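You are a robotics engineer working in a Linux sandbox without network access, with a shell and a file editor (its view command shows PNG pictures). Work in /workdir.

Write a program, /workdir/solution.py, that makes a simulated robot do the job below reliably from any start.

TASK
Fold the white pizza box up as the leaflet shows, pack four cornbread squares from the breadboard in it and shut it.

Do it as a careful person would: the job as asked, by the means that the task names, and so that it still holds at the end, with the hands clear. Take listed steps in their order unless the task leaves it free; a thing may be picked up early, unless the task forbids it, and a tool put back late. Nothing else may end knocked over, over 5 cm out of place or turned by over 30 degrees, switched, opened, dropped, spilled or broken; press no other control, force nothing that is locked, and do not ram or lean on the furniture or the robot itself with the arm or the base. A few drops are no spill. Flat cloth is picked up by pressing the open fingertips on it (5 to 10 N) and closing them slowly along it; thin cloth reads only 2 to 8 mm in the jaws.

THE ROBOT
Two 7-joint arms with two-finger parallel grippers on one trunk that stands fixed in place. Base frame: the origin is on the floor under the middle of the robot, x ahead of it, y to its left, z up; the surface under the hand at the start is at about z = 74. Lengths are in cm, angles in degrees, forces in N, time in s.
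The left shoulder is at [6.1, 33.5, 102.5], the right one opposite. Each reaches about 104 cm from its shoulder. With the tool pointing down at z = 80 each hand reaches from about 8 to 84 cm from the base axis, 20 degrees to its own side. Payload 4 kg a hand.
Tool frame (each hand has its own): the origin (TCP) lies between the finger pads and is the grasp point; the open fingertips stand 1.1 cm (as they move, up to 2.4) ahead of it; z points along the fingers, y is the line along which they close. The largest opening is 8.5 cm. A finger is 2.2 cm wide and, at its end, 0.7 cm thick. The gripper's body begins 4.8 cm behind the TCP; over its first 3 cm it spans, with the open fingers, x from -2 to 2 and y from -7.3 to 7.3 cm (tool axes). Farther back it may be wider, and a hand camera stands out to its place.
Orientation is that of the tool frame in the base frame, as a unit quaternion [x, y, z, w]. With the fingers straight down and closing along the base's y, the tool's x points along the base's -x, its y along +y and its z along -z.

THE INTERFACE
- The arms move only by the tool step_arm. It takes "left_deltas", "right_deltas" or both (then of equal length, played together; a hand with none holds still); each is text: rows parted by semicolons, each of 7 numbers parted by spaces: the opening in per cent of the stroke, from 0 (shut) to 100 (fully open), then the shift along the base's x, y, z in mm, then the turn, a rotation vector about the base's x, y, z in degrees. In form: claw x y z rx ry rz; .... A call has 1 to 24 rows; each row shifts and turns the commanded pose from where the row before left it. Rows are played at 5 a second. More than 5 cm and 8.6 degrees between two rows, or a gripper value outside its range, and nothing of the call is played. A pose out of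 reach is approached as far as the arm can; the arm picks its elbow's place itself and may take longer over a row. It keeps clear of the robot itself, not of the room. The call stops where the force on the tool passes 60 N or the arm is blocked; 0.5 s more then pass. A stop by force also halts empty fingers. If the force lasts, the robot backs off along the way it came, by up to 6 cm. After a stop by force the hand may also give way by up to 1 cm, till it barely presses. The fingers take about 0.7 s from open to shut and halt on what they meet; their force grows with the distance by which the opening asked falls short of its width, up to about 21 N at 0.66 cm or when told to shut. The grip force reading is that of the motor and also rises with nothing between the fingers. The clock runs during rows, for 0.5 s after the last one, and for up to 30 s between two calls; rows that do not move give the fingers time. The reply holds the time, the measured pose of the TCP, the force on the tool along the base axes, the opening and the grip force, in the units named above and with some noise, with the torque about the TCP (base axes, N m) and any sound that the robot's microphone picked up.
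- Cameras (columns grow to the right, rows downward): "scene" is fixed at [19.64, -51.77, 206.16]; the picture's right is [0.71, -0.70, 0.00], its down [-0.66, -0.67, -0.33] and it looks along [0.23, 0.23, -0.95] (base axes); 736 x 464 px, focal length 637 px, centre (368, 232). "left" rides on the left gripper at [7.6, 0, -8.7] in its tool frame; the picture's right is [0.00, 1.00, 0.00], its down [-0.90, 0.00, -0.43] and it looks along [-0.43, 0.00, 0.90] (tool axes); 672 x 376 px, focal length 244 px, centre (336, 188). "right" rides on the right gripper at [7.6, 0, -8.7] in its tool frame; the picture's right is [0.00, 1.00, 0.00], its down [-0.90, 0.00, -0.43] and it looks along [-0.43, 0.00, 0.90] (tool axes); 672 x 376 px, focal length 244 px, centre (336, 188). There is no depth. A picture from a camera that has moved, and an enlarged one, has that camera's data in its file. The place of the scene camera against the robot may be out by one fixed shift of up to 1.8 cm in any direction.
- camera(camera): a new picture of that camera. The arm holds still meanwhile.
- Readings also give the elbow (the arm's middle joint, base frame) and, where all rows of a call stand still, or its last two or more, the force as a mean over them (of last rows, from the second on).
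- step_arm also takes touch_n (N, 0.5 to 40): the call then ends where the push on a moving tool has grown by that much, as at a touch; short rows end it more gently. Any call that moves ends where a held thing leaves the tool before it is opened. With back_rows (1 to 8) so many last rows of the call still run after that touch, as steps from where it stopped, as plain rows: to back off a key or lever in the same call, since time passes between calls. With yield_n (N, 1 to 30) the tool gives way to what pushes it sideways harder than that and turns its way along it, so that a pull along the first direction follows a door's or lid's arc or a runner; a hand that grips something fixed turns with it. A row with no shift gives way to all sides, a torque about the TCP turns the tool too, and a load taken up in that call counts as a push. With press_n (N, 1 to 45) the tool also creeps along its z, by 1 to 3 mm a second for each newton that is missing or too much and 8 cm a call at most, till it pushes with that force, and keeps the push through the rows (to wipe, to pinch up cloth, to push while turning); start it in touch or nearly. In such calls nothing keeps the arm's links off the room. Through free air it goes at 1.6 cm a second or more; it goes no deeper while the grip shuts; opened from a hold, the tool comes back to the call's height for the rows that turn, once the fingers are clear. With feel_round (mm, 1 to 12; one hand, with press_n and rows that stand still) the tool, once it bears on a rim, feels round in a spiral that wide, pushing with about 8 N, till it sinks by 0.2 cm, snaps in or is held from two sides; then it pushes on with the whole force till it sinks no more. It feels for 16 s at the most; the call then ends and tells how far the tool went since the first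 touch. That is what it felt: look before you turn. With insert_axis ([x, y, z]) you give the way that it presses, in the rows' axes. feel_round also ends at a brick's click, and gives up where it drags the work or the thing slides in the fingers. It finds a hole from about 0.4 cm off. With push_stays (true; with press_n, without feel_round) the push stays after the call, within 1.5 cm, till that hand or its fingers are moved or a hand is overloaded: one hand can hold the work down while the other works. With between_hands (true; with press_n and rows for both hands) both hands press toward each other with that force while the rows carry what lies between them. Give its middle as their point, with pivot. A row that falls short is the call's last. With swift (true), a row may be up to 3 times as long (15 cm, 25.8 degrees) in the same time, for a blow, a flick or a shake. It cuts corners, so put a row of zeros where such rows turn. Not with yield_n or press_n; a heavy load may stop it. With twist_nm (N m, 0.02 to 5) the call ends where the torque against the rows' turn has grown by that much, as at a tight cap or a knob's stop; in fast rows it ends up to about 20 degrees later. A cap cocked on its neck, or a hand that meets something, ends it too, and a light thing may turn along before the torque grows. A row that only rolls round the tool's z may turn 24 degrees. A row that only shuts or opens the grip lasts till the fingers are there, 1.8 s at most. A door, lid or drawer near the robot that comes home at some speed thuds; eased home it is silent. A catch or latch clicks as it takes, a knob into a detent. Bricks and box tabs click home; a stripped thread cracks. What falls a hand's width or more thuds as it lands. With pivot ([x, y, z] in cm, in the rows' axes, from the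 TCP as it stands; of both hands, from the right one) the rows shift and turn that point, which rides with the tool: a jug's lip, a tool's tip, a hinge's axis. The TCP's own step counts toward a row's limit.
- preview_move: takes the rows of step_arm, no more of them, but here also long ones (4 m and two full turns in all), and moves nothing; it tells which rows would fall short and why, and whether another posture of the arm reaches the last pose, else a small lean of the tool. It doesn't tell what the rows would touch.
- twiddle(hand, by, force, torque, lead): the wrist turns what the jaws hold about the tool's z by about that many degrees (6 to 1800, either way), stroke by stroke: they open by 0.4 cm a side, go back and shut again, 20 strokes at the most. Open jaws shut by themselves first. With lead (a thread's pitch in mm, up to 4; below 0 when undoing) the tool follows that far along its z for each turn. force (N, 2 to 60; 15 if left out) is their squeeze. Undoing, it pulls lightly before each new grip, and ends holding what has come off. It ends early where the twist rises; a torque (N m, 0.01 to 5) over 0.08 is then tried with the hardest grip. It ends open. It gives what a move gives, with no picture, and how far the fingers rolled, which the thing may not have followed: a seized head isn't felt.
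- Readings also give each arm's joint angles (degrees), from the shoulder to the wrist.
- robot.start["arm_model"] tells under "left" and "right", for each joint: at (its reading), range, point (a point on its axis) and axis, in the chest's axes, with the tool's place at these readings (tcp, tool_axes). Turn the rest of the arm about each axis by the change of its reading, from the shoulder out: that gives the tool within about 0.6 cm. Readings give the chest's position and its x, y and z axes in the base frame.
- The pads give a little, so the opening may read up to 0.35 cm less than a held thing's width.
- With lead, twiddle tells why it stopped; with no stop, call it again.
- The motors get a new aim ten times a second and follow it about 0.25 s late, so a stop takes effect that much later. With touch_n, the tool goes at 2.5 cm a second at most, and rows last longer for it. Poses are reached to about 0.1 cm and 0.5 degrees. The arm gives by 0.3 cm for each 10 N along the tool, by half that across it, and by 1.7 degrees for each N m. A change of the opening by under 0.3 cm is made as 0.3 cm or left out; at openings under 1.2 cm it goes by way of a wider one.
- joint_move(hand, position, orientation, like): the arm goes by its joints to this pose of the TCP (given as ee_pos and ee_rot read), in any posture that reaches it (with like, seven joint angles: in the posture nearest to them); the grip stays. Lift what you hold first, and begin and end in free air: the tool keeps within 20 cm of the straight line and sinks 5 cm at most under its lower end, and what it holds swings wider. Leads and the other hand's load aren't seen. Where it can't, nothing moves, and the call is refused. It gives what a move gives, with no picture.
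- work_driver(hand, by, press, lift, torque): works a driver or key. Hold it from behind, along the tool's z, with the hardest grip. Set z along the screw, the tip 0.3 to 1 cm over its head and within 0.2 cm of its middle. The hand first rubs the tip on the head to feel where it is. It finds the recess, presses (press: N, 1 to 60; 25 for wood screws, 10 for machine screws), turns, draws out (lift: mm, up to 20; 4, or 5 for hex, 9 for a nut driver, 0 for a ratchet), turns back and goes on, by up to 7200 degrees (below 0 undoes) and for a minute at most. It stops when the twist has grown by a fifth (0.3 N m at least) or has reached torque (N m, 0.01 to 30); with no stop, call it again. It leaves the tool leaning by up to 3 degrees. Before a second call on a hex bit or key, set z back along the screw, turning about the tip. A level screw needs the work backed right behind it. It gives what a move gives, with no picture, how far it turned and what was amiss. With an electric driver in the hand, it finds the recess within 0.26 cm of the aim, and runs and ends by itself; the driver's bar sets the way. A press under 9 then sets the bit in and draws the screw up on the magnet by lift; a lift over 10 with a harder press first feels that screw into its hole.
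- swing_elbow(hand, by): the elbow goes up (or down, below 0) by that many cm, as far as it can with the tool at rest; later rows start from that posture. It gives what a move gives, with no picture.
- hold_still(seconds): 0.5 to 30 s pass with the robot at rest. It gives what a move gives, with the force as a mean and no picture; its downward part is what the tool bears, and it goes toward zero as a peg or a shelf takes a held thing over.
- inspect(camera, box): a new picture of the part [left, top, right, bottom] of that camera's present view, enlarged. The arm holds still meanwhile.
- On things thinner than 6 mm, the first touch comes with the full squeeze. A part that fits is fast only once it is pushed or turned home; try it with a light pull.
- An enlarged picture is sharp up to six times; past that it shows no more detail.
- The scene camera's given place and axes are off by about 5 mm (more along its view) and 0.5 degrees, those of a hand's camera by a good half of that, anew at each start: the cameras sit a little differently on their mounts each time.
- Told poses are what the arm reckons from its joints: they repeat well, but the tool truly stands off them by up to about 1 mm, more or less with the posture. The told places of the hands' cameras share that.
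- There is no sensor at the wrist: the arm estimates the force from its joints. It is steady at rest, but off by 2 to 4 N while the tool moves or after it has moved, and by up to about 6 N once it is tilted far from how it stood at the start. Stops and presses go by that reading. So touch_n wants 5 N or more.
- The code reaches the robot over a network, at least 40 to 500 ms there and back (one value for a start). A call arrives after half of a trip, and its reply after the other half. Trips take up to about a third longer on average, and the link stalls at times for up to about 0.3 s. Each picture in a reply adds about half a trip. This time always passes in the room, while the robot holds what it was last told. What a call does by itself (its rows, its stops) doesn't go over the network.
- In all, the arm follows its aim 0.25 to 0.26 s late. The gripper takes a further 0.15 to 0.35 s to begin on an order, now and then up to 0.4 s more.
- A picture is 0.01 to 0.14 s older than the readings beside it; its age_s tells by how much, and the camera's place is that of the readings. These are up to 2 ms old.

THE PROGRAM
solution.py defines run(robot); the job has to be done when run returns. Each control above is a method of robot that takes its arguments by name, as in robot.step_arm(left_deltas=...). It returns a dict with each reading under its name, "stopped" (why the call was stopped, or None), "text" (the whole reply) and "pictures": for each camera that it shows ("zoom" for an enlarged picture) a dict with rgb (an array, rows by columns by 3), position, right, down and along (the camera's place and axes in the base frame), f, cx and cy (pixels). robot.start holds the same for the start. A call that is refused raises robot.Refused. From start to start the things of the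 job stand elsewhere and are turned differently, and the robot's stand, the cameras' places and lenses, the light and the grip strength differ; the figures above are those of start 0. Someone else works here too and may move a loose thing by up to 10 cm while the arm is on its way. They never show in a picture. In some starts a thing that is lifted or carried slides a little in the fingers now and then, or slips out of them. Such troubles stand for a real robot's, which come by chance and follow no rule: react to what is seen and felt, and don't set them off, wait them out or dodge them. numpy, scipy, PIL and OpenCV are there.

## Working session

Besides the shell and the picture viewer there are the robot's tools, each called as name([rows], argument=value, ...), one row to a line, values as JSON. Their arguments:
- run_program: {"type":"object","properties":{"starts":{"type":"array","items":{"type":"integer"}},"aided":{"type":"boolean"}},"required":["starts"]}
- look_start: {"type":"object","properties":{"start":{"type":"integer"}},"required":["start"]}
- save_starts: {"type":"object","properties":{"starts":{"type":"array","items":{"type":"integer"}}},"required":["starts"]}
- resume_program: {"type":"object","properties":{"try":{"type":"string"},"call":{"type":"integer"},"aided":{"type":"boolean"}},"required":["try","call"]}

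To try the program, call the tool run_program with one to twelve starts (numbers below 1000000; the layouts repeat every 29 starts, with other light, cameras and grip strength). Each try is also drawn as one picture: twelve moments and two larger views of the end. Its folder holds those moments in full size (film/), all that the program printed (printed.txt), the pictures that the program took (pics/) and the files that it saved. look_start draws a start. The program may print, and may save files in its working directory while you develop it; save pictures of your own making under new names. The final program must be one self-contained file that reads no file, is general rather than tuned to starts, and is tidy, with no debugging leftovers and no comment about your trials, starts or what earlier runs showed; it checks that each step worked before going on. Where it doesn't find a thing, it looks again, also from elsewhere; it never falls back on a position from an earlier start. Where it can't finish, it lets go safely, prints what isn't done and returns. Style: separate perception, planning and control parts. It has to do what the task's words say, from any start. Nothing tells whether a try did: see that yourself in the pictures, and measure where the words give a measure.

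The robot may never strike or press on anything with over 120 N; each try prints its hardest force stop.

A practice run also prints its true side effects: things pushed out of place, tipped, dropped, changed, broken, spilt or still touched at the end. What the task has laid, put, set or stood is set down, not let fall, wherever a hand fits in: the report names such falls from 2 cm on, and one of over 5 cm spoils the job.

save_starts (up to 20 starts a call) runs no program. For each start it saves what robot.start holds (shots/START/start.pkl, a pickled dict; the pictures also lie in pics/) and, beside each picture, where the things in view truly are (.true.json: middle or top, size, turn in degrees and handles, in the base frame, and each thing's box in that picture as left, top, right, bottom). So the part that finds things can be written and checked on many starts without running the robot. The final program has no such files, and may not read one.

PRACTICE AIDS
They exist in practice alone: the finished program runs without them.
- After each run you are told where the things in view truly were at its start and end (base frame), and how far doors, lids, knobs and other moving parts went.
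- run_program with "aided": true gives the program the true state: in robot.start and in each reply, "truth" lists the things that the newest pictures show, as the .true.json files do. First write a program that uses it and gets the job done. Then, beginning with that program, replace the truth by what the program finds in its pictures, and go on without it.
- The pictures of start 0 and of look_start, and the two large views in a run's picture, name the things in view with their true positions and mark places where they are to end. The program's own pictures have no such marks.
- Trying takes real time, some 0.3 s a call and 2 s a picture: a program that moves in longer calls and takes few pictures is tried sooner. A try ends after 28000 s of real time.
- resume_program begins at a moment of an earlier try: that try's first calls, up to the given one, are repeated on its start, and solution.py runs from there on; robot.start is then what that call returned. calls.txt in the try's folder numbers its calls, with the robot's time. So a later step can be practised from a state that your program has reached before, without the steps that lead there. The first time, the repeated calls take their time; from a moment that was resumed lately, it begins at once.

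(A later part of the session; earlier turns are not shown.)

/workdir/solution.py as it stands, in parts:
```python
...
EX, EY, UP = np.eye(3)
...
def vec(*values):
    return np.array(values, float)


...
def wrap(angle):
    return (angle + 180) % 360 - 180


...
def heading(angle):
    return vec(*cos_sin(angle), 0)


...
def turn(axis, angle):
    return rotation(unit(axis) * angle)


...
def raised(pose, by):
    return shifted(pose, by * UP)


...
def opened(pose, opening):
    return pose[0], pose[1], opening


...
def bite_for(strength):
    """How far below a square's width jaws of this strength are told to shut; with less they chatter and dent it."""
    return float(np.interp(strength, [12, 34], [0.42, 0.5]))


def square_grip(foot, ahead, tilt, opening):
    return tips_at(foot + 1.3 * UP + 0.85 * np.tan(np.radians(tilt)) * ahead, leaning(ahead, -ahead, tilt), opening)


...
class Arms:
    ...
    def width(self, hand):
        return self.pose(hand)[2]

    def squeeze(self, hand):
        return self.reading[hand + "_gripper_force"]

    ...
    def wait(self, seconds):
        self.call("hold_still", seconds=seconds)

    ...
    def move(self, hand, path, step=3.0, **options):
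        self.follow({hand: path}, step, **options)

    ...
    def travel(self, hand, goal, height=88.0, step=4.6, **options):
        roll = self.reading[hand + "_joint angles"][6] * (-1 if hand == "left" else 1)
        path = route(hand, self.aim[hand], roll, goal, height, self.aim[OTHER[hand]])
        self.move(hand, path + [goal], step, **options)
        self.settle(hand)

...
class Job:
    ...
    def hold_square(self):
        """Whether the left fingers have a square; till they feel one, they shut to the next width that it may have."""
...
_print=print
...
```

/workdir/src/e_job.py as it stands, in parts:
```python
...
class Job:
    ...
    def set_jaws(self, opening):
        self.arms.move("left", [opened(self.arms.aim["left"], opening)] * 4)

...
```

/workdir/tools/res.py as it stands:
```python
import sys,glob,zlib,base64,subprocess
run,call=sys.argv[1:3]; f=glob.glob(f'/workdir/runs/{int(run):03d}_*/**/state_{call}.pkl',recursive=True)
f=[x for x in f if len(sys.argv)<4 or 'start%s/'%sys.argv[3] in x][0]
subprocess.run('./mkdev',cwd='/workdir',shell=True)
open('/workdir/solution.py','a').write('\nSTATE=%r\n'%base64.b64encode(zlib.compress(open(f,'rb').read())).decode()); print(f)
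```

```bash
cd /workdir; cat dev/hook.py | head -90; ls runs | tail -40 | tr '\n' ' '
```

```text
import pickle,time,traceback
SQ=[]; LAST=[]; N=[0]; TR={}; T0=time.time()
def _extra(r): return [l[:300] for l in r['text'].split('\n') if l.strip() and not l.startswith(('left_','right_','chest','time_s')) and 'joints allow' not in l]
def _note(r):
    if not r.get('truth'): return
    TR.clear(); sq=[]
    for t in r['truth']:
        n=t['name'].replace('white pizza box','').strip() or 'box'
        if n=='cornbread square': sq.append(t)
        else: TR[n]=t
    TR['sq']=sq
def _short(n): return ''.join(w[0] for w in n.split())
def angles():
    b=TR.get('box')
    sq=[(*t['centre'],round(t['yaw'])%180,round(t.get('tilt',0))) for t in TR.get('sq',[])]; new=[q for q in sq if q not in SQ]; SQ.extend(new)
    return ('(%s %s %s) '%(*b['centre'][:2],round(b['yaw'])%360) if b else '')+('SQ%s '%str(new).replace(' ','') if new else '')+' '.join(_short(n)+'=%.0f'%t['now'] for n,t in sorted(TR.items()) if 'now' in t and abs(t['now'])>1.5)
def _pn(p):
    if isinstance(p,str): return {'front':'fw','top':'wt','inner':'iw','back':'bw','lid':'l','flap':'lf'}[p]
    return 'lr'[p[1]>0]+{'side':'s','wing':'lw','ear':'fb'[p[-1]>0]+'e'}[p[0]]
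def _est(b): return '(%.1f %.1f %.0f) '%(*b.centre[:2],b.yaw%360)+' '.join('%s=%.0f'%(_pn(p),v) for p,v in sorted(b.folds.items(),key=lambda k:_pn(k[0])))
def _v(v,n): return '('+','.join('%g'%(round(x,n)+0) for x in v)+')'
def _state(s): return ' '.join('%s e%s F%s w%.2f/%.0f'%(h[0].upper(),_v(s.pose(h)[0]-s.aim[h][0],1),_v(s.force(h),0),s.pose(h)[2],s.squeeze(h)) for h in HANDS if s.aim[h][0][2]<96)+' J[%s %s]'%tuple(_v(s.reading[h+'_joint angles'],0) for h in HANDS)
LOG=open('log.txt','w')
PEND=[]
def _flush():
    while PEND: h,s,t=PEND.pop(0); _print(h,_state(s),'|',*t,file=LOG,flush=True)
def dbg(*a): _flush(); _print(*a,file=LOG,flush=True)
_print=print
def print(*a,**k):
    dbg('#%d'%N[0],*a)
    _print(*a,**k)
_call=Arms.call
def _dcall(s,name,**k):
    _flush(); r=_call(s,name,**k); N[0]+=1; _note(r); LAST[:]=[name,k,r]
    who='/'.join(f.name for f in [f for f in traceback.extract_stack()[:-1] if f.name not in ('follow','move','w','<listcomp>','<lambda>','<genexpr>','carry_out','run','grip','wait','view')][-2:])
    if name=='camera': dbg('#%d pic %s %s'%(N[0],k['camera'],who))
    else:
        PEND.append(('#%d t=%.0f %s'%(N[0],s.reading['time_s'],who),s,[angles(),*_extra(r)]))
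        if r.get('stopped') and 'held thing' not in r['stopped']: dbg('   joints',r['left_joint angles'],r['right_joint angles'])
    return r
Arms.call=_dcall
def _wrap(name,after):
    f=globals()[name]
    def w(*a,**k):
        r=f(*a,**k); after(r,*a,**k); return r
    globals()[name]=w
_wrap('wood_instead',lambda r,*a: dbg('   wood %.1f'%r))
_wrap('refit_box',lambda r,*a: dbg('   share %.2f'%r[1]))
_wrap('plan_place',lambda r,b,room,work,*a: r and dbg('   PLACE',work.__name__,_est(r)[:20]))
_wrap('plan_fold',lambda r,b,*a,**k: dbg('   FOLD',r and (r[0].panel,r[2],np.round(b.local(r[0].origin)[:2]).tolist(),np.round(b.local(tip(r[1]))[:2]).tolist(),round(np.degrees(np.arccos(-r[1][1][2,2]))))))
_wrap('find_squares',lambda r,v,*a,**k: dbg('   squares',[(*np.round(q.foot,1).tolist(),round(q.yaw%180)) for q in r],'true',[(*t['centre'],round(t['yaw']%180)) for t in TR.get('sq',[])]))
JOB=[]
def _save():
    j=JOB[0]; e=j.eyes
    pickle.dump(dict(errors=e.errors,casts=e.casts,box=(*e.box.centre[:2],e.box.yaw,e.box.folds),layers=[(d.astype(np.float16),z) for d,z in e.room.layers],squares=[(*q.foot,q.yaw) for q in e.squares],
        packed=[(*q.foot,q.yaw) for q in j.packed],job={k:v for k,v in vars(j).items() if isinstance(v,(bool,int,float))},aim=j.arms.aim),open('state_%d.pkl'%N[0],'wb'))
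def _method(cls,name,after):
    f=getattr(cls,name)
    def w(s,*a,**k):
        r=f(s,*a,**k); after(s); return r
    setattr(cls,name,w)
def _seen(e):
    dbg('#%d SEEN t=%.0f %s\n     TRUE %s'%(N[0],e.arms.reading['time_s'],_est(e.box),angles())); _save()
_method(Eyes,'find_box',_seen); _method(Eyes,'survey',_seen)
def run(robot):
    j=Job(robot); JOB.append(j); _note(robot.start)
    if 'STATE' in globals():
        import base64,zlib
        d=pickle.loads(zlib.decompress(base64.b64decode(STATE))); e=j.eyes
        e.errors=d['errors']; e.casts=d.get('casts',{}); e.box=Box(*d['box']); e.room=Room.__new__(Room); e.room.layers=[(a.astype(np.float32),z) for a,z in d['layers']]
        e.squares=[Square(*q) for q in d['squares']]; j.packed=[Square(*q) for q in d['packed']]; vars(j).update(d['job']); e.survey=lambda:None
        for h in HANDS: j.arms.aim[h]=opened(j.arms.aim[h],d['aim'][h][2])
    j.run(); print('END t=%.0f calls=%d real=%.0f'%(j.arms.reading['time_s'],N[0],time.time()-T0))
060_start78 060_start79 061_start80 061_start81 061_start82 061_start83 061_start84 061_start85 061_start86 061_start87 061_start88 061_start89 061_start90 061_start91 062_start82 062_start84 062_start87 063_start87 064_start87 065_start87 066_start87 067_start100 067_start101 067_start102 067_start103 067_start92 067_start93 067_start94 067_start95 067_start96 067_start97 067_start98 067_start99 068_start84 069_start82 070_start87 071_start87 072_start87 073_start87 074_start87 
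```

```bash
cd /workdir; cat > dev/g8.py <<'E'

def run(robot):
    F=open('bench.txt','w'); j=Job(robot); a=j.arms; h='left'; rng=np.random.default_rng(2); S=a.squeeze(h); j.bite=bite_for(S)
    _print('S',S,'bite',j.bite,'probe',file=F,flush=True)
    a.travel(h,raised(opened(a.aim[h],8),0),92)
    for (x,y,yaw) in SQS:
      for quarter,W in ((0,4.6),(1,5.2)):
        head=min((yaw-90+90*quarter+k for k in (0,180)),key=lambda d:abs(wrap(d+40)))
        g=square_grip(vec(x,y,75),heading(head),10,W); wide=max(W+0.9,6.1)
        a.travel(h,raised(opened(g,wide),6),86); a.move(h,[opened(g,wide)],1.0); out=[]
        for n in range(CYCLES):
            off=rng.uniform(-0.25,0.25)*g[1][:,1]; a.move(h,[(g[0]+off,turn(UP,rng.uniform(-4,4))@g[1],wide)])
            j.set_jaws(5.3); ok=j.hold_square(wide); out.append('%.2f/%.0f'%(a.width(h),a.squeeze(h))); j.set_jaws(wide)
            if not ok: break
        a.move(h,[raised(a.aim[h],7)]); r=a.call('camera',camera='left')
        _print(W,*out,'probe',file=F,flush=True)
    a.move(h,[raised(a.aim[h],15)]); r=a.call('camera',camera='left')
SQS=((50.7,4.8,98),(60.5,-2.5,97),(51.3,-3.2,94),(59.9,5.5,92))
CYCLES=16
E
python3 tools/res.py 62 369 87 && cat dev/g8.py >> solution.py; grep -c . solution.py; grep -n "#369\|#368 " runs/062_start87/log.txt | cut -c1-250
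```

```text
/workdir/runs/062_start87/state_369.pkl
1602
449:#368 t=894 rest/travel  J[(20,6,1,105,0,69,-19) (-7,9,25,102,-4,69,33)] | (47.6 -19.9 181) bw=39 lbe=85 llw=94 lf=51 rbe=84 rlw=94 rs=89
450:#369 t=896 look_at_box/rest  J[(19,6,1,105,0,69,-19) (-25,9,4,101,-1,70,29)] | (47.6 -19.9 181) bw=39 lbe=85 llw=94 lf=51 rbe=84 rlw=94 rs=89
452:#369 SEEN t=896 (47.6 -19.7 181) bw=35 fw=89 iw=95 l=2 lbe=83 lf=56 lfe=90 llw=94 ls=93 rbe=83 rfe=90 rlw=98 rs=91 wt=85
```

resume_program(try="062_start87", call=369, aided=true)

```text
start 87: the program ran to its end; ended at 2710 s after 1093 calls; force stops 0; side effects: cornbread broken; cornbread broken; cornbread broken; picture: runs/075_start87/film.png
truly, at the start (base frame, cm): white pizza box middle [63.1, -27.6, 74.2], turned 161.0 degrees; cornbread square middle [50.7, 4.8, 76.5], turned 98.0 degrees; white pizza box inside top [63.1, -27.7, 74.3], turned 161.0 degrees; cornbread square middle [60.5, -2.5, 76.5], turned 97.0 degrees; cornbread square middle [51.3, -3.2, 76.5], turned 94.0 degrees; cornbread square middle [59.9, 5.5, 76.5], turned 92.0 degrees; white pizza box right back ear middle [48.9, -35.0, 74.2], turned to -0.0 degrees (shut 90.0, open 0.0); white pizza box back wall middle [59.4, -38.6, 74.2], turned to -0.1 degrees (shut 90.0, open 0.0); white pizza box right lid wing middle [46.2, -46.2, 74.1], turned to 0.0 degrees (shut 90.0, open 0.0); white pizza box right side middle [52.6, -24.0, 74.2], turned to -0.0 degrees (shut 90.0, open 0.0); white pizza box lid middle [55.9, -49.1, 74.1], turned to 0.1 degrees (shut 90.0, open 0.0); breadboard middle [55.6, 1.1, 74.5], turned 95.0 degrees; napkin middle [55.7, 22.2, 75.8], its own corners [[59.8, 24.4, 74.1], [65.3,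 18.4, 74.1], [57.2, 13.3, 74.1], [44.6, 31.0, 74.1]], 29% lying open; white pizza box left back ear middle [70.0, -42.1, 74.2], turned to -0.0 degrees (shut 90.0, open 0.0); white pizza box left lid wing middle [65.4, -52.7, 74.1], turned to 0.0 degrees (shut 90.0, open 0.0); white pizza box left side middle [73.7, -31.1, 74.2], turned to -0.0 degrees (shut 90.0, open 0.0)
truly, at the end (base frame, cm): white pizza box middle [47.6, -19.9, 74.1], turned -179.0 degrees; cornbread square middle [50.6, 4.5, 76.5], turned 97.0 degrees; white pizza box inside top [47.6, -20.0, 74.3], turned -179.0 degrees; cornbread square middle [60.4, -3.1, 76.5], turned 97.0 degrees; cornbread square middle [51.1, -3.8, 76.5], turned 92.0 degrees; cornbread square middle [60.0, 5.2, 76.5], turned 91.0 degrees; white pizza box lid flap middle [47.9, -46.4, 90.1], turned to 49.3 degrees (shut 90.0, open 0.0); white pizza box right lid wing middle [39.7, -38.7, 84.4], turned to 94.4 degrees (shut 90.0, open 0.0); white pizza box lid middle [47.8, -39.6, 82.7], turned to -0.2 degrees (shut 90.0, open 0.0); breadboard middle [55.6, 1.1, 74.5], turned 95.0 degrees; white pizza box left lid wing middle [55.9, -38.6, 84.4], turned to 94.2 degrees (shut 90.0, open 0.0); white pizza box wall top middle [47.6, -11.0, 79.1], turned to 79.7 degrees (shut 90.0, open 0.0); napkin middle [55.7, 22.2, 75.8], its own corners [[59.8, 24.4, 74.1], [65.3, 18.4, 74.1], [57.2, 13.3, 74.1], [44.6, 31.0, 74.1]], 29% lying open; white pizza box front wall middle [47.5, -10.7, 76.6], turned to 89.5 degrees (shut 90.0, open 0.0); white pizza box inner wall middle [47.6, -11.4, 76.8], turned to 99.4 degrees (shut 90.0, open 0.0); white pizza box right back ear middle [41.7, -29.0, 76.7], turned to 84.5 degrees (shut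 90.0, open 0.0)
truly, parts that move: white pizza box right back ear turns from 90 (shut) to 0 (open) degrees: -0 at the start, -0 to 84.5 on the way, 84.5 at the end; white pizza box back wall turns from 90 (shut) to 0 (open) degrees: -0.1 at the start, -0.1 to 39 on the way, 39 at the end; white pizza box right lid wing turns from 90 (shut) to 0 (open) degrees: 0 at the start, 0 to 94.4 on the way, 94.4 at the end; white pizza box right side turns from 90 (shut) to 0 (open) degrees: -0 at the start, -0 to 88.7 on the way, 88.7 at the end; white pizza box lid turns from 90 (shut) to 0 (open) degrees: 0.1 at the start, -0.2 to 0.1 on the way, -0.2 at the end; white pizza box left back ear turns from 90 (shut) to 0 (open) degrees: -0 at the start, -0 to 85.1 on the way, 85.1 at the end; white pizza box left lid wing turns from 90 (shut) to 0 (open) degrees: 0 at the start, 0 to 94.2 on the way, 94.2 at the end; white pizza box left side turns from 90 (shut) to 0 (open) degrees: -0 at the start, -0 to 89.2 on the way, 89.2 at the end
```

```bash
cd /workdir; cat runs/075_start87/bench.txt; for r in 071 072 073 074; do echo == $r; grep probe runs/${r}_start87/log.txt | cut -c1-260; done
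```

```text
S 35.1 bite 0.52 probe
4.6 4.37/12 4.32/9 4.37/15 4.32/12 4.37/13 4.29/10 4.37/12 4.37/11 4.32/11 3.93/11 4.00/11 4.00/11 4.00/8 3.95/8 3.80/3 3.80/3 probe
5.2 4.91/10 4.39/16 4.45/15 4.39/17 4.39/19 4.39/16 4.39/18 4.45/18 4.45/16 4.39/18 4.47/19 4.45/18 4.39/16 4.52/24 4.45/18 4.45/16 probe
4.6 4.37/15 4.39/17 4.37/12 4.39/15 4.32/12 4.32/13 4.37/14 4.32/12 4.37/12 4.37/11 4.37/14 4.39/15 4.39/14 4.29/11 4.37/11 4.32/12 probe
5.2 4.91/12 4.91/12 4.91/12 4.91/12 5.04/15 4.89/11 4.99/13 4.91/10 4.97/13 4.97/12 4.97/15 4.91/9 4.91/8 4.45/19 4.76/3 4.45/20 probe
4.6 4.32/14 4.37/12 4.45/18 4.37/12 4.37/12 4.37/12 4.37/16 4.37/13 4.32/12 4.45/17 4.45/14 4.32/11 4.32/12 4.37/12 4.37/14 4.37/16 probe
5.2 4.91/12 4.91/12 5.04/16 4.97/12 4.97/15 4.91/12 4.97/12 4.97/12 4.97/15 4.99/16 4.97/16 4.97/13 4.99/14 4.97/14 5.04/15 4.91/13 probe
4.6 4.37/12 4.32/12 4.29/9 4.32/10 4.29/12 4.29/10 4.29/12 4.32/14 4.29/10 4.29/11 4.37/12 4.37/12 4.37/15 4.32/7 4.37/11 4.37/15 probe
5.2 4.91/12 4.91/12 4.99/12 4.89/12 4.91/11 4.97/12 4.91/8 4.91/9 4.99/16 4.91/10 4.91/12 4.91/13 4.45/18 4.37/18 4.39/14 4.39/15 probe
== 071
(0.1, -0.5) 4.6 4.37/10 4.29/11 4.29/7 4.29/6 4.29/11 4.21/2! 4.16/0 4.11/0 probe 4.52/0 4.45/0 4.32/0 4.24/0
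(0.1, -0.5) 5.2 4.84/0! 4.76/0 4.76/0 4.73/0! 4.73/0 4.73/0 4.73/0 4.73/0 probe 5.12/0 5.04/0 4.91/0 4.84/0
(0.1, -0.57) 4.6 4.32/12 4.32/14 4.24/11 4.32/14 4.32/13 4.24/8 4.24/10 4.29/12 probe 4.55/0 4.47/0 4.39/1 4.39/2!
(0.1, -0.57) 5.2 4.97/15 4.91/15 4.91/12 4.91/16 4.84/7 4.89/11 4.97/16 4.81/9 probe 5.12/0 5.07/0 4.99/2 4.91/5
(0.1, -0.64) 4.6 4.29/18 4.32/15 4.32/18 4.32/19 4.24/16 4.32/22 4.37/23 4.32/20 probe 4.60/0 4.52/0 4.37/6
(0.1, -0.64) 5.2 4.89/18 4.84/16 4.89/15 4.84/15 4.84/14 4.84/15 4.89/15 4.89/16 probe 5.15/0 5.12/1 5.25/0! 4.97/2
(0.2, -0.17, -0.52) 4.6 4.52/3>4.32/11 4.52/1>4.32/11 4.47/2>4.32/11 4.47/1>4.29/11 4.52/2>4.32/11 4.45/6>4.37/13 4.52/1>4.32/10 4.47/2>4.32/11 probe 4.55/1 4.47/2 4.37/0! 4.29/0
(0.2, -0.17, -0.52) 5.2 4.97/0!>5.67/0! 4.99/0>4.73/0 4.99/0>4.73/0 4.99/0>4.73/0 4.99/0>4.76/0 5.04/0>4.73/0 5.04/0>4.73/0 5.04/0>4.73/0 probe 5.12/0 5.04/0 4.91/0 4.84/0
== 072
(0.1, -0.57) 4.6 4.32/12 4.29/11 4.29/10 4.24/8 4.32/12 probe
(0.1, -0.57) 5.2 4.89/12 4.91/13 4.89/11 4.89/11 4.91/12 probe
(0.1, -0.6) 4.6 4.24/15 4.37/17 4.29/11 4.29/12 4.29/15 probe
(0.1, -0.6) 5.2 4.99/20 4.91/13 4.91/14 4.84/11 4.89/14 probe
(0.1, -0.64) 4.6 4.32/18 4.37/20 4.29/16 4.29/14 4.29/14 probe
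(0.1, -0.64) 5.2 4.89/18 4.89/18 4.91/19 4.63/1! 4.63/6 probe
(0.1, -0.7) 4.6 4.16/13 4.16/12 4.11/8 4.16/9 4.21/12 probe
(0.1, -0.7) 5.2 4.73/13 4.73/12 4.84/16 4.84/18 4.81/15 probe
probe {'name': 'cornbread square', 'centre': [50.9, 4.7, 76.5], 'size': [4.6, 5.2, 3.0], 'yaw': 98.0, 'tilt': 0, 'foot_top_z': [75.0, 78.0]}
probe {'name': 'cornbread square', 'centre': [60.5, -2.4, 76.5], 'size': [4.6, 5.2, 3.0], 'yaw': 96.0, 'tilt': 0, 'foot_top_z': [75.0, 78.0]}
probe {'name': 'cornbread square', 'centre': [51.2, -3.2, 76.5], 'size': [4.6, 5.2, 3.0], 'yaw': 96.0, 'tilt': 0, 'foot_top_z': [75.0, 78.0]}
probe {'name': 'cornbread square', 'centre': [59.8, 5.2, 76.5], 'size': [4.6, 5.2, 3.0], 'yaw': 92.0, 'tilt': 0, 'foot_top_z': [75.0, 78.0]}
== 073
(0.1, -0.58) 4.6 32/12 29/11 29/12 29/9 32/15 24/8 29/9 29/11 29/12 29/10 24/11 32/14 24/11 29/10 29/12 32/15 29/12 29/10 24/8 29/12 probe
(0.1, -0.58) 5.2 91/16 81/7 84/11 89/10 84/11 63/0! probe
(-0.04, -0.58) 4.6 29/11 29/14 24/11 24/11 29/12 29/8 21/7 21/9 24/9 04/0! probe
(-0.04, -0.58) 5.2 84/10 89/13 91/11 89/12 89/10 84/11 84/7 89/0! probe
(0.35, -0.58) 4.6 32/15 32/14 32/14 37/15 39/18 39/20 32/15 32/16 32/13 32/14 29/16 29/16 39/19 24/11 32/12 32/11 37/19 24/12 24/13 29/11 probe
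(0.35, -0.58) 5.2 89/16 97/16 97/15 97/14 91/17 89/16 89/12 97/16 91/16 91/13 91/16 84/11 91/11 84/12 91/12 89/12 89/13 84/11 91/14 91/11 probe
(0.35, (0.04, -0.27, -0.58, -0.58, -0.58, -0.58)) 4.6 29/12 00/1! probe
(0.35, (0.04, -0.27, -0.58, -0.58, -0.58, -0.58)) 5.2 89/13 84/12 63/8 73/3 68/5 81/0! probe
== 074
(0.03, 0.6, -0.57) 4.6 39/18 32/14 29/10 29/9 32/11 29/13 32/11 29/12 29/11 29/11 24/11 37/18 29/11 29/12 32/12 32/14 32/12 32/15 29/8 32/15 probe
(0.03, 0.6, -0.57) 5.2 91/12 89/11 91/0! probe
(1.5, -0.57) 4.6 37/14 37/14 29/12 29/12 39/17 21/11 32/11 32/17 24/10 29/12 24/8 29/11 16/3! 11/4 16/6 21/7 97/0! probe
(1.5, -0.57) 5.2 91/15 89/12 91/13 89/12 89/12 91/11 91/11 91/14 97/17 97/18 89/14 91/13 91/14 91/12 89/13 89/12 04/20 89/12 91/15 91/12 probe
(0.08, 0.6, -0.52) 4.6 39/16 37/11 32/11 32/11 32/11 37/15 39/15 37/14 39/16 37/12 32/13 39/16 39/15 37/12 39/16 32/12 37/12 32/11 39/13 37/11 probe
(0.08, 0.6, -0.52) 5.2 97/12 91/12 99/15 97/12 97/11 99/13 97/14 91/12 91/11 91/12 97/12 99/15 97/15 91/12 97/15 99/16 97/15 91/12 91/11 97/13 probe
(1.5, -0.52) 4.6 07/0! probe
(1.5, -0.52) 5.2 97/11 97/12 91/12 91/11 97/10 91/9 97/10 99/13 89/11 91/11 68/0! probe
```

```bash
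cd /workdir; ls runs/074_start87 runs/075_start87 | grep -v state_ | head -30; grep -n "held thing" runs/075_start87/log.txt | cut -c1-300; grep -n -B4 -A4 "held thing" runs/075_start87/log.txt | sed 's/J\[.*\]//' | cut -c1-130 | head -70
```

```text
runs/074_start87:
calls.txt
film
film.png
log.txt
pics
printed.txt
solution.py

runs/075_start87:
bench.txt
calls.txt
film
film.png
log.txt
pics
printed.txt
solution.py
91:#91 t=1050 hold_square/set_jaws L e(0,0,0) F(1,-2,1) w4.11/1 J[(38,43,2,98,10,32,-50) (-27,9,2,101,0,69,28)] | (47.6 -19.9 181) fw=90 iw=99 ls=89 lf=49 rfe=90 rlw=94 wt=80 stopped in row 4 (left hand): the held thing left the tool; the commanded pose is now the measured one
153:#153 t=1152 hold_square/set_jaws L e(0,0,0) F(0,-2,0) w4.29/0 J[(38,43,2,98,10,31,-49) (-27,9,2,101,0,69,28)] | (47.6 -19.9 181) SQ[(50.7,4.9,76.5,98,0)] fw=90 iw=99 ls=89 lf=49 rfe=90 rlw=94 wt=80 stopped in row 4 (left hand): the held thing left the tool; the commanded pose is now the measured
158:#158 t=1160 hold_square/set_jaws L e(0,0,0) F(0,-2,0) w3.85/3 J[(38,43,2,98,10,32,-49) (-27,9,2,101,0,69,28)] | (47.6 -19.9 181) SQ[(50.8,5.0,76.5,98,0)] fw=90 iw=99 ls=89 lf=49 rfe=90 rlw=94 wt=80 stopped in row 4 (left hand): the held thing left the tool; the commanded pose is now the measured
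172:#172 t=1181 hold_square/set_jaws L e(0,0,0) F(0,-2,0) w3.87/2 J[(39,43,4,98,8,33,-53) (-27,9,2,101,0,69,28)] | (47.6 -19.9 181) SQ[(50.8,4.9,76.5,97,0)] fw=90 iw=99 ls=89 lf=49 rfe=90 rlw=94 wt=80 stopped in row 4 (left hand): the held thing left the tool; the commanded pose is now the measured 
190:#190 t=1211 hold_square/set_jaws L e(0,0,0) F(0,-2,1) w4.97/2 J[(10,48,-28,95,21,36,38) (-27,9,2,101,0,69,28)] | (47.6 -19.9 181) SQ[(50.6,4.9,76.5,98,0)] fw=90 iw=99 ls=89 lf=49 rfe=90 rlw=94 wt=80 stopped in row 4 (left hand): the held thing left the tool; the commanded pose is now the measure
557:#557 t=1822 hold_square/set_jaws L e(0,0,0) F(-1,-2,0) w4.91/0 J[(17,60,-26,65,18,53,43) (-27,9,2,101,0,69,28)] | (47.6 -19.9 181) SQ[(60.5,-3.0,76.5,96,0)] fw=90 iw=99 ls=89 lf=49 rfe=90 rlw=94 wt=80 stopped in row 4 (left hand): the held thing left the tool; the commanded pose is now the measu
1055:#1055 t=2651 hold_square/set_jaws L e(0,0,0) F(-1,-2,0) w4.89/0 J[(8,56,-28,74,18,50,56) (-27,9,2,101,0,69,28)] | (47.6 -19.9 181) fw=90 iw=99 ls=89 lf=49 rfe=90 rlw=94 wt=80 stopped in row 4 (left hand): the held thing left the tool; the commanded pose is now the measured one
87-#87 t=1043 hold_square/set_jaws L e(-0.1,0,0) F(1,-1,0) w5.80/0  | (47.6 -19.9 181) fw=90 iw=99 ls=89 lf=49 rfe=90 rlw=94 wt=80
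88-#88 t=1045 hold_square/set_jaws L e(-0.1,0,0) F(0,-1,0) w4.73/0  fw=90 iw=99 ls=89 lf=49 rfe=90 rlw=94 wt=80
89-#89 t=1046 <module>/hold_square L e(-0.1,0,0) F(1,-1,0) w4.73/0  | (47.6 -19.9 181) fw=90 iw=99 ls=89 lf=49 rfe=90 rlw=94 wt=80
90-#90 t=1048 hold_square/set_jaws L e(-0.1,0,0) F(0,-1,0) w5.20/0  | (47.6 -19.9 181) fw=90 iw=99 ls=89 lf=49 rfe=90 rlw=94 wt=80
91:#91 t=1050 hold_square/set_jaws L e(0,0,0) F(1,-2,1) w4.11/1  | (47.6 -19.9 181) fw=90 iw=99 ls=89 lf=49 rfe=90 rlw=94 wt=80 st
92-#92 t=1051 hold_square/set_jaws L e(0,0,0) F(1,-1,1) w4.11/2  | (47.6 -19.9 181) fw=90 iw=99 ls=89 lf=49 rfe=90 rlw=94 wt=80
93-#93 t=1052 hold_square/set_jaws L e(-0.1,0,0) F(1,-1,1) w4.11/2  | (47.6 -19.9 181) fw=90 iw=99 ls=89 lf=49 rfe=90 rlw=94 wt=80
94-#94 t=1054 <module>/hold_square L e(-0.1,0,0) F(1,-2,1) w4.11/2  | (47.6 -19.9 181) fw=90 iw=99 ls=89 lf=49 rfe=90 rlw=94 wt=80
95-#95 t=1055 hold_square/set_jaws L e(0,0,0) F(0,-1,0) w4.89/0  fw=90 iw=99 ls=89 lf=49 rfe=90 rlw=94 wt=80
--
149-#149 t=1145 hold_square/set_jaws L e(0,0,0) F(0,0,0) w5.80/0  | (47.6 -19.9 181) fw=90 iw=99 ls=89 lf=49 rfe=90 rlw=94 wt=80
150-#150 t=1147 hold_square/set_jaws L e(0,0,0) F(0,0,0) w4.73/0  fw=90 iw=99 ls=89 lf=49 rfe=90 rlw=94 wt=80
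151-#151 t=1148 <module>/hold_square L e(0,0,0) F(0,0,0) w4.73/0  | (47.6 -19.9 181) fw=90 iw=99 ls=89 lf=49 rfe=90 rlw=94 wt=80
152-#152 t=1150 hold_square/set_jaws L e(0,0,0) F(0,0,0) w5.20/0  | (47.6 -19.9 181) fw=90 iw=99 ls=89 lf=49 rfe=90 rlw=94 wt=80
153:#153 t=1152 hold_square/set_jaws L e(0,0,0) F(0,-2,0) w4.29/0  fw=90 iw=99 ls=89 lf=49 rfe=90 rlw=94 wt=80 stopped in row 4 (l
154-#154 t=1153 hold_square/set_jaws L e(0,0,0) F(0,-2,0) w4.29/0  | (47.6 -19.9 181) fw=90 iw=99 ls=89 lf=49 rfe=90 rlw=94 wt=80
155-#155 t=1154 hold_square/set_jaws L e(0,0,0.1) F(1,-2,0) w4.29/0  | (47.6 -19.9 181) fw=90 iw=99 ls=89 lf=49 rfe=90 rlw=94 wt=8
156-#156 t=1155 <module>/hold_square L e(0,0,0) F(1,-2,0) w4.29/0  | (47.6 -19.9 181) fw=90 iw=99 ls=89 lf=49 rfe=90 rlw=94 wt=80
157-#157 t=1157 hold_square/set_jaws L e(0,0,0) F(0,-2,0) w4.89/0  | (47.6 -19.9 181) fw=90 iw=99 ls=89 lf=49 rfe=90 rlw=94 wt=80
158:#158 t=1160 hold_square/set_jaws L e(0,0,0) F(0,-2,0) w3.85/3  fw=90 iw=99 ls=89 lf=49 rfe=90 rlw=94 wt=80 stopped in row 4 (l
159-#159 t=1161 hold_square/set_jaws L e(0,0,0) F(1,-3,0) w3.85/3  | (47.6 -19.9 181) fw=90 iw=99 ls=89 lf=49 rfe=90 rlw=94 wt=80
160-#160 t=1162 hold_square/set_jaws L e(0,0,0) F(0,-1,0) w3.80/3  fw=90 iw=99 ls=89 lf=49 rfe=90 rlw=94 wt=80
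161-#161 t=1163 <module>/hold_square L e(0,0,0) F(1,-1,0) w3.80/3  | (47.6 -19.9 181) fw=90 iw=99 ls=89 lf=49 rfe=90 rlw=94 wt=80
162-#162 t=1165 <module>/set_jaws L e(0,0,0) F(1,-1,0) w6.08/0  | (47.6 -19.9 181) fw=90 iw=99 ls=89 lf=49 rfe=90 rlw=94 wt=80
--
168-#168 t=1174 hold_square/set_jaws L e(0,0,0) F(0,-1,0) w5.15/0  | (47.6 -19.9 181) fw=90 iw=99 ls=89 lf=49 rfe=90 rlw=94 wt=80
169-#169 t=1176 hold_square/set_jaws L e(0,0,0) F(0,-1,0) w4.08/0  | (47.6 -19.9 181) fw=90 iw=99 ls=89 lf=49 rfe=90 rlw=94 wt=80
170-#170 t=1177 <module>/hold_square L e(0,0,0) F(0,-1,0) w4.08/0  | (47.6 -19.9 181) fw=90 iw=99 ls=89 lf=49 rfe=90 rlw=94 wt=80
171-#171 t=1179 hold_square/set_jaws L e(0,0,0) F(0,-1,0) w4.89/0  | (47.6 -19.9 181) fw=90 iw=99 ls=89 lf=49 rfe=90 rlw=94 wt=80
172:#172 t=1181 hold_square/set_jaws L e(0,0,0) F(0,-2,0) w3.87/2  fw=90 iw=99 ls=89 lf=49 rfe=90 rlw=94 wt=80 stopped in row 4 (l
173-#173 t=1182 hold_square/set_jaws L e(0,0,0) F(0,-2,0) w3.80/2  | (47.6 -19.9 181) fw=90 iw=99 ls=89 lf=49 rfe=90 rlw=94 wt=80
174-#174 t=1183 hold_square/set_jaws L e(0,0,0) F(0,-2,0) w3.80/2  | (47.6 -19.9 181) fw=90 iw=99 ls=89 lf=49 rfe=90 rlw=94 wt=80
175-#175 t=1184 <module>/hold_square L e(0,0,0) F(0,-2,0) w3.80/3  | (47.6 -19.9 181) fw=90 iw=99 ls=89 lf=49 rfe=90 rlw=94 wt=80
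176-#176 t=1186 <module>/set_jaws L e(0,0,0) F(1,-2,0) w6.08/0  | (47.6 -19.9 181) fw=90 iw=99 ls=89 lf=49 rfe=90 rlw=94 wt=80
--
186-#186 t=1204 <module>/set_jaws L e(0,0.1,0) F(-1,-2,0) w6.11/0  | (47.6 -19.9 181) fw=90 iw=99 ls=89 lf=49 rfe=90 rlw=94 wt=80
187-#187 t=1205 _run_code/<module> L e(0,0,-0.1) F(0,-2,1) w6.11/0  | (47.6 -19.9 181) fw=90 iw=99 ls=89 lf=49 rfe=90 rlw=94 wt=80
188-#188 t=1207 <module>/set_jaws L e(0,0,0) F(0,-2,0) w5.33/0  | (47.6 -19.9 181) fw=90 iw=99 ls=89 lf=49 rfe=90 rlw=94 wt=80
189-#189 t=1208 hold_square/set_jaws L e(0,0,0) F(0,-2,1) w5.85/0  | (47.6 -19.9 181) fw=90 iw=99 ls=89 lf=49 rfe=90 rlw=94 wt=80
190:#190 t=1211 hold_square/set_jaws L e(0,0,0) F(0,-2,1) w4.97/2  fw=90 iw=99 ls=89 lf=49 rfe=90 rlw=94 wt=80 stopped in row 4 (l
191-#191 t=1212 hold_square/set_jaws L e(0,0,0) F(0,-2,0) w4.81/2  | (47.6 -19.9 181) fw=90 iw=99 ls=89 lf=49 rfe=90 rlw=94 wt=80
192-#192 t=1213 hold_square/set_jaws L e(0,0,0) F(0,-1,0) w4.81/2  fw=90 iw=99 ls=89 lf=49 rfe=90 rlw=94 wt=80
193-#193 t=1214 <module>/hold_square L e(0,0,0) F(-1,-2,0) w4.81/2  | (47.6 -19.9 181) fw=90 iw=99 ls=89 lf=49 rfe=90 rlw=94 wt=80
194-#194 t=1216 hold_square/set_jaws L e(0,0,0) F(-1,-1,0) w5.20/0  fw=90 iw=99 ls=89 lf=49 rfe=90 rlw=94 wt=80
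--
553-#553 t=1814 <module>/set_jaws L e(0,0,0) F(-3,-2,-1) w6.16/0  fw=90 iw=99 ls=89 lf=49 rfe=90 rlw=94 wt=80
554-#554 t=1815 _run_code/<module> L e(0,0,-0.1) F(-2,-2,-1) w6.16/0  | (47.6 -19.9 181) fw=90 iw=99 ls=89 lf=49 rfe=90 rlw=94 wt=
555-#555 t=1817 <module>/set_jaws L e(0,0,-0.1) F(-2,-2,-1) w5.36/0  fw=90 iw=99 ls=89 lf=49 rfe=90 rlw=94 wt=80
556-#556 t=1819 hold_square/set_jaws L e(0,0,-0.1) F(-2,-2,-1) w5.85/0  | (47.6 -19.9 181) fw=90 iw=99 ls=89 lf=49 rfe=90 rlw=94 w
557:#557 t=1822 hold_square/set_jaws L e(0,0,0) F(-1,-2,0) w4.91/0  fw=90 iw=99 ls=89 lf=49 rfe=90 rlw=94 wt=80 stopped in row 4 (
558-#558 t=1823 hold_square/set_jaws L e(0,0,0) F(-1,-2,0) w4.68/2  | (47.6 -19.9 181) fw=90 iw=99 ls=89 lf=49 rfe=90 rlw=94 wt=80
559-#559 t=1824 hold_square/set_jaws L e(0,0,0) F(-1,-2,0) w4.68/2  | (47.6 -19.9 181) fw=90 iw=99 ls=89 lf=49 rfe=90 rlw=94 wt=80
560-#560 t=1825 <module>/hold_square L e(0,0,0) F(-1,-2,0) w4.68/2  | (47.6 -19.9 181) fw=90 iw=99 ls=89 lf=49 rfe=90 rlw=94 wt=80
561-#561 t=1827 hold_square/set_jaws L e(0,0,0) F(-1,-2,0) w5.28/0  | (47.6 -19.9 181) fw=90 iw=99 ls=89 lf=49 rfe=90 rlw=94 wt=80
--
1051-#1051 t=2644 <module>/set_jaws L e(0,0,0) F(-1,-2,2) w6.11/0  | (47.6 -19.9 181) fw=90 iw=99 ls=89 lf=49 rfe=90 rlw=94 wt=80
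1052-#1052 t=2645 _run_code/<module> L e(0,0,0) F(0,-2,0) w6.11/0  | (47.6 -19.9 181) fw=90 iw=99 ls=89 lf=49 rfe=90 rlw=94 wt=80
1053-#1053 t=2647 <module>/set_jaws L e(0,0,0) F(0,-2,1) w5.33/0  | (47.6 -19.9 181) fw=90 iw=99 ls=89 lf=49 rfe=90 rlw=94 wt=80
1054-#1054 t=2649 hold_square/set_jaws L e(0,0,0) F(-1,-2,0) w5.85/0  | (47.6 -19.9 181) fw=90 iw=99 ls=89 lf=49 rfe=90 rlw=94 wt=
1055:#1055 t=2651 hold_square/set_jaws L e(0,0,0) F(-1,-2,0) w4.89/0  | (47.6 -19.9 181) fw=90 iw=99 ls=89 lf=49 rfe=90 rlw=94 wt=
1056-#1056 t=2652 hold_square/set_jaws L e(0,0,0) F(-1,-2,0) w4.68/2  | (47.6 -19.9 181) fw=90 iw=99 ls=89 lf=49 rfe=90 rlw=94 wt=
1057-#1057 t=2653 hold_square/set_jaws L e(0,0,0) F(-1,-2,0) w4.68/2  | (47.6 -19.9 181) fw=90 iw=99 ls=89 lf=49 rfe=90 rlw=94 wt=
1058-#1058 t=2654 <module>/hold_square L e(0,0,0) F(-1,-2,0) w4.68/2  | (47.6 -19.9 181) fw=90 iw=99 ls=89 lf=49 rfe=90 rlw=94 wt=
1059-#1059 t=2656 hold_square/set_jaws L e(0,0,0) F(-1,-2,-1) w5.25/0  | (47.6 -19.9 181) fw=90 iw=99 ls=89 lf=49 rfe=90 rlw=94 wt
```

```bash
cd /workdir; cat dev/g3.py; ls runs/058*; cat runs/058*/printed.txt | cut -c1-260 | head -60; head -5 runs/075_start87/calls.txt; sed -n '459,461p' runs/075_start87/calls.txt | cut -c1-400
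```

```text
def run(robot):
    F=open('log.txt','w'); a=Arms(robot); h='left'
    def show(): r=a.reading; return '%.2f/%.0f%s'%(r['left_grip_width'],r['left_gripper_force'],'!'*bool(r['stopped']))
    def cmd(ws,dz=0):
        a.call('step_arm',left_deltas='; '.join('%.4f 0 0 %.3f 0 0 0'%(100*w/8.5,dz*(-1)**i) for i,w in enumerate(ws))); a.aim[h]=opened(a.aim[h],ws[-1]); return show()
    def wait(): a.wait(0.5); return show()
    S={'%.2f'%w:(lambda w=w:(cmd([4.79]*4),cmd([w]*4))[1]) for w in WS}
    for (x,y,yaw),(name,act) in zip(((69.2,17.3,99),(68.4,25.2,95),(60.1,16.3,93),(59.3,24.2,98)),S.items()):
        g=square_grip(vec(x,y,75),heading(yaw-90),10,4.6)
        a.aim[h]=opened(a.aim[h],6.1); a.move(h,[raised(a.aim[h],6)]); a.travel(h,raised(opened(g,6.1),6),88); a.move(h,[opened(g,6.1)],1.0)
        print(name,*[act()+'>'+wait() for _ in range(12)],'probe',*[(cmd([5.0]*2),cmd([w]*3))[1] for w in (4.55,4.5,4.45)],file=F,flush=True); cmd([6.1]*2)
calls.txt
film
film.png
log.txt
printed.txt
solution.py
1 5.4 s step_arm
2 6.5 s step_arm
3 12.1 s step_arm
4 16.8 s step_arm
5 17.0 s camera
459 1047.9 s step_arm
460 1050.5 s step_arm
461 1051.4 s step_arm
```

```bash
cd /workdir; cut -c1-330 runs/058*/log.txt; grep -n "WS" runs/058*/solution.py | tail -2 | cut -c1-200; for r in 060 062 059; do for d in runs/${r}_*; do s=$(grep -m1 -o "hold_square[^|]*" $d/log.txt | head -1 | sed 's/J\[.*//'); S=$(grep -B1 -m1 "transfer/travel" $d/log.txt | head -1 ); echo "$d $(grep "hold_square L" $d/log.txt | grep -o " w[0-9.]*/[0-9]*" | grep -v "/0$" | tr -d '\n' | cut -c1-120) S=$(grep -o ' w0\.[0-3][0-9]/[0-9]*' $d/log.txt | sed 's/.*\///' | sort -n | tail -1)"; done; done
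```

```text
4.15 4.36/4>4.36/4 4.39/1>4.39/1 4.36/0>4.36/1 4.36/1>4.36/1 4.46/0>4.46/1 4.39/1>4.39/1 4.36/1>4.36/1 4.19/0>4.19/0 4.19/1>4.19/1 4.19/0>4.19/0 4.19/0>4.19/0 4.19/0>4.19/0 probe 4.59/0 4.49/0 4.49/0
4.11 4.36/12>4.36/12 4.36/12>4.36/12 4.36/12>4.36/12 4.36/12>4.36/12 4.36/12>4.36/11 4.36/11>4.36/12 4.36/12>4.36/12 4.36/11>4.36/12 4.36/12>4.36/12 4.36/12>4.36/12 4.36/11>4.36/12 4.36/12>4.36/11 probe 4.59/0 4.52/1 4.52/3
4.07 4.32/10>4.32/11 4.32/12>4.32/12 4.32/12>4.32/12 4.32/12>4.32/12 4.32/12>4.32/12 4.32/11>4.32/12 4.32/12>4.32/11 4.32/12>4.32/11 4.32/11>4.32/12 4.32/12>4.32/12 4.32/12>4.32/12 4.32/11>4.32/12 probe 4.55/0 4.52/2 4.52/1
4.00 4.29/15>4.29/15 4.29/12>4.29/12 4.29/11>4.29/12 4.22/16>4.22/15 4.29/12>4.29/13 4.29/14>4.29/14 4.29/12>4.29/12 4.29/13>4.29/14 4.29/12>4.29/14 4.22/15>4.22/16 4.29/12>4.29/12 4.29/12>4.29/13 probe 4.59/0 4.52/1 4.49/2
1330:    S={'%.2f'%w:(lambda w=w:(cmd([4.79]*4),cmd([w]*4))[1]) for w in WS}
1335:WS=(4.15,4.11,4.07,4.0)
runs/060_start68  w4.35/9 w4.35/9 w4.35/8 w4.35/8 w4.35/9 w4.35/9 w4.35/8 w4.35/8 S=40
runs/060_start69  w4.41/8 w4.41/8 w4.41/8 w4.41/8 w4.41/7 w4.41/8 w4.41/8 w4.41/8 S=32
runs/060_start70  w4.41/7 w4.41/7 w4.41/6 w4.41/6 w4.41/7 w4.41/7 w4.41/7 w4.41/6 S=24
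runs/060_start71  w4.40/10 w4.40/10 w4.40/10 w4.40/10 w4.36/10 w4.36/10 w4.40/10 w4.40/11 S=35
runs/060_start72  w4.41/7 w4.41/8 w4.41/8 w4.41/8 w4.41/7 w4.41/7 w4.41/9 w4.41/9 S=35
runs/060_start73  w4.44/6 w4.44/7 w4.44/8 w4.44/8 w4.44/7 w4.44/8 w4.41/8 w4.41/8 w4.44/7 w4.44/8 S=20
runs/060_start74  w4.39/10 w4.39/10 w4.36/11 w4.36/12 w4.39/8 w4.39/8 w4.39/10 w4.39/10 S=39
runs/060_start75  w4.41/6 w4.41/7 w4.41/7 w4.41/8 w4.37/8 w4.37/8 w4.41/7 w4.41/7 S=31
runs/060_start76  w4.40/7 w4.40/8 w4.40/8 w4.40/8 w4.40/8 w4.40/8 w4.40/8 w4.40/8 S=34
runs/060_start77  w4.45/7 w4.45/8 w4.45/8 w4.45/8 w4.45/7 w4.45/7 w4.45/7 w4.45/7 S=25
runs/060_start78  w4.33/11 w4.33/11 w4.37/9 w4.37/9 w4.33/12 w4.33/12 w4.33/11 w4.33/11 S=39
runs/060_start79  w5.00/6 w5.00/7 w5.00/8 w5.00/8 w4.41/8 w4.41/8 w4.43/7 w4.43/7 S=18
runs/062_start82  w4.45/6 w4.45/6 w4.45/7 w4.45/7 w4.45/7 w4.45/7 w4.45/7 w4.45/7 S=25
runs/062_start84  w4.35/9 w4.35/9 w4.35/9 w4.35/10 w4.35/9 w4.35/10 w4.35/9 w4.35/8 S=30
runs/062_start87  w4.37/11 w4.37/11 w4.32/13 w4.32/13 w4.32/14 w4.32/14 w4.32/9 w4.32/8 w4.29/10 w4.29/10 S=39
runs/059_start66  w4.92/12 w4.92/12 w4.36/11 w4.36/10 w4.36/10 w4.36/10 w4.36/12 w4.36/12 S=36
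```

```bash
cd /workdir; cat > dev/g9.py <<'E'

def run(robot):
    F=open('bench.txt','w'); j=Job(robot); a=j.arms; h='left'; rng=np.random.default_rng(2)
    def show(t0): r=a.reading; return '%.1f:%.2f/%.0f%s'%(r['time_s']-t0,r['left_grip_width'],r['left_gripper_force'],'!'*bool(r.get('stopped')))
    a.travel(h,raised(opened(a.aim[h],8),0),92)
    for (x,y,yaw),(dz,bite) in zip(SQS,((0.2,0.44),(0,0.44),(0.2,0.3),(0,0.3))):
      for quarter,W in ((0,4.6),(1,5.2)):
        head=min((yaw-90+90*quarter+k for k in (0,180)),key=lambda d:abs(wrap(d+40)))
        g=square_grip(vec(x,y,75),heading(head),10,W); wide=max(W+0.9,6.1)
        a.travel(h,raised(opened(g,wide),6),86); a.move(h,[opened(g,wide)],1.0)
        for n in range(4):
            j.set_jaws(W+0.1); j.set_jaws(W+0.6); t0=a.reading['time_s']
            a.call('step_arm',left_deltas='%.4f 0 0 %.2f 0 0 0'%(100*(W-bite)/8.5,dz*(-1)**n)); a.aim[h]=opened(a.aim[h],W-bite); out=[show(t0)]
            for k in range(6): a.call('camera',camera='left'); out.append(show(t0))
            a.wait(1); out.append(show(t0)); bad=a.squeeze(h)<2.5; j.set_jaws(wide)
            _print(dz,'%.2f'%(W-bite),*out,file=F,flush=True)
            if bad: break
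        a.move(h,[raised(a.aim[h],7)])
    a.move(h,[raised(a.aim[h],15)])
SQS=((50.7,4.8,98),(60.5,-2.5,97),(51.3,-3.2,94),(59.9,5.5,92))
E
python3 tools/res.py 62 369 87 && cat dev/g9.py >> solution.py
```

```text
/workdir/runs/062_start87/state_369.pkl
```

resume_program(try="062_start87", call=369)

```text
start 87: the program ran to its end; ended at 1224 s after 301 calls; force stops 0; side effects: cornbread broken; cornbread broken; cornbread broken; picture: runs/076_start87/film.png
truly, at the start (base frame, cm): white pizza box middle [63.1, -27.6, 74.2], turned 161.0 degrees; cornbread square middle [50.7, 4.8, 76.5], turned 98.0 degrees; white pizza box inside top [63.1, -27.7, 74.3], turned 161.0 degrees; cornbread square middle [60.5, -2.5, 76.5], turned 97.0 degrees; cornbread square middle [51.3, -3.2, 76.5], turned 94.0 degrees; cornbread square middle [59.9, 5.5, 76.5], turned 92.0 degrees; white pizza box right back ear middle [48.9, -35.0, 74.2], turned to -0.0 degrees (shut 90.0, open 0.0); white pizza box back wall middle [59.4, -38.6, 74.2], turned to -0.1 degrees (shut 90.0, open 0.0); white pizza box right lid wing middle [46.2, -46.2, 74.1], turned to 0.0 degrees (shut 90.0, open 0.0); white pizza box right side middle [52.6, -24.0, 74.2], turned to -0.0 degrees (shut 90.0, open 0.0); white pizza box lid middle [55.9, -49.1, 74.1], turned to 0.1 degrees (shut 90.0, open 0.0); breadboard middle [55.6, 1.1, 74.5], turned 95.0 degrees; napkin middle [55.7, 22.2, 75.8], its own corners [[59.8, 24.4, 74.1], [65.3, 18.4, 74.1], [57.2, 13.3, 74.1], [44.6, 31.0, 74.1]], 29% lying open; white pizza box left back ear middle [70.0, -42.1, 74.2], turned to -0.0 degrees (shut 90.0, open 0.0); white pizza box left lid wing middle [65.4, -52.7, 74.1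], turned to 0.0 degrees (shut 90.0, open 0.0); white pizza box left side middle [73.7, -31.1, 74.2], turned to -0.0 degrees (shut 90.0, open 0.0)
truly, at the end (base frame, cm): white pizza box middle [47.6, -19.9, 74.1], turned -179.0 degrees; cornbread square middle [50.8, 4.7, 76.5], turned 98.0 degrees; white pizza box inside top [47.6, -20.0, 74.3], turned -179.0 degrees; cornbread square middle [60.5, -2.6, 76.5], turned 97.0 degrees; cornbread square middle [51.3, -3.3, 76.5], turned 94.0 degrees; cornbread square middle [60.0, 5.4, 76.5], turned 92.0 degrees; white pizza box lid flap middle [47.9, -46.4, 90.1], turned to 49.3 degrees (shut 90.0, open 0.0); white pizza box right lid wing middle [39.7, -38.7, 84.4], turned to 94.4 degrees (shut 90.0, open 0.0); white pizza box lid middle [47.8, -39.6, 82.7], turned to -0.2 degrees (shut 90.0, open 0.0); breadboard middle [55.6, 1.1, 74.5], turned 95.0 degrees; white pizza box left lid wing middle [55.9, -38.6, 84.4], turned to 94.2 degrees (shut 90.0, open 0.0); white pizza box wall top middle [47.6, -11.0, 79.1], turned to 79.7 degrees (shut 90.0, open 0.0); napkin middle [55.7, 22.2, 75.8], its own corners [[59.8, 24.4, 74.1], [65.3, 18.4, 74.1], [57.2, 13.3, 74.1], [44.6, 31.0, 74.1]], 29% lying open; white pizza box front wall middle [47.5, -10.7, 76.6], turned to 89.5 degrees (shut 90.0, open 0.0); white pizza box inner wall middle [47.6, -11.4, 76.8], turned to 99.4 degrees (shut 90.0, open 0.0); white pizza box right back ear middle [41.7, -29.0, 76.7], turned to 84.5 degrees (shut 90.0, open 0.0)
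truly, parts that move: white pizza box right back ear turns from 90 (shut) to 0 (open) degrees: -0 at the start, -0 to 84.5 on the way, 84.5 at the end; white pizza box back wall turns from 90 (shut) to 0 (open) degrees: -0.1 at the start, -0.1 to 39 on the way, 39 at the end; white pizza box right lid wing turns from 90 (shut) to 0 (open) degrees: 0 at the start, 0 to 94.4 on the way, 94.4 at the end; white pizza box right side turns from 90 (shut) to 0 (open) degrees: -0 at the start, -0 to 88.7 on the way, 88.7 at the end; white pizza box lid turns from 90 (shut) to 0 (open) degrees: 0.1 at the start, -0.2 to 0.1 on the way, -0.2 at the end; white pizza box left back ear turns from 90 (shut) to 0 (open) degrees: -0 at the start, -0 to 85.1 on the way, 85.1 at the end; white pizza box left lid wing turns from 90 (shut) to 0 (open) degrees: 0 at the start, 0 to 94.2 on the way, 94.2 at the end; white pizza box left side turns from 90 (shut) to 0 (open) degrees: -0 at the start, -0 to 89.2 on the way, 89.2 at the end
```

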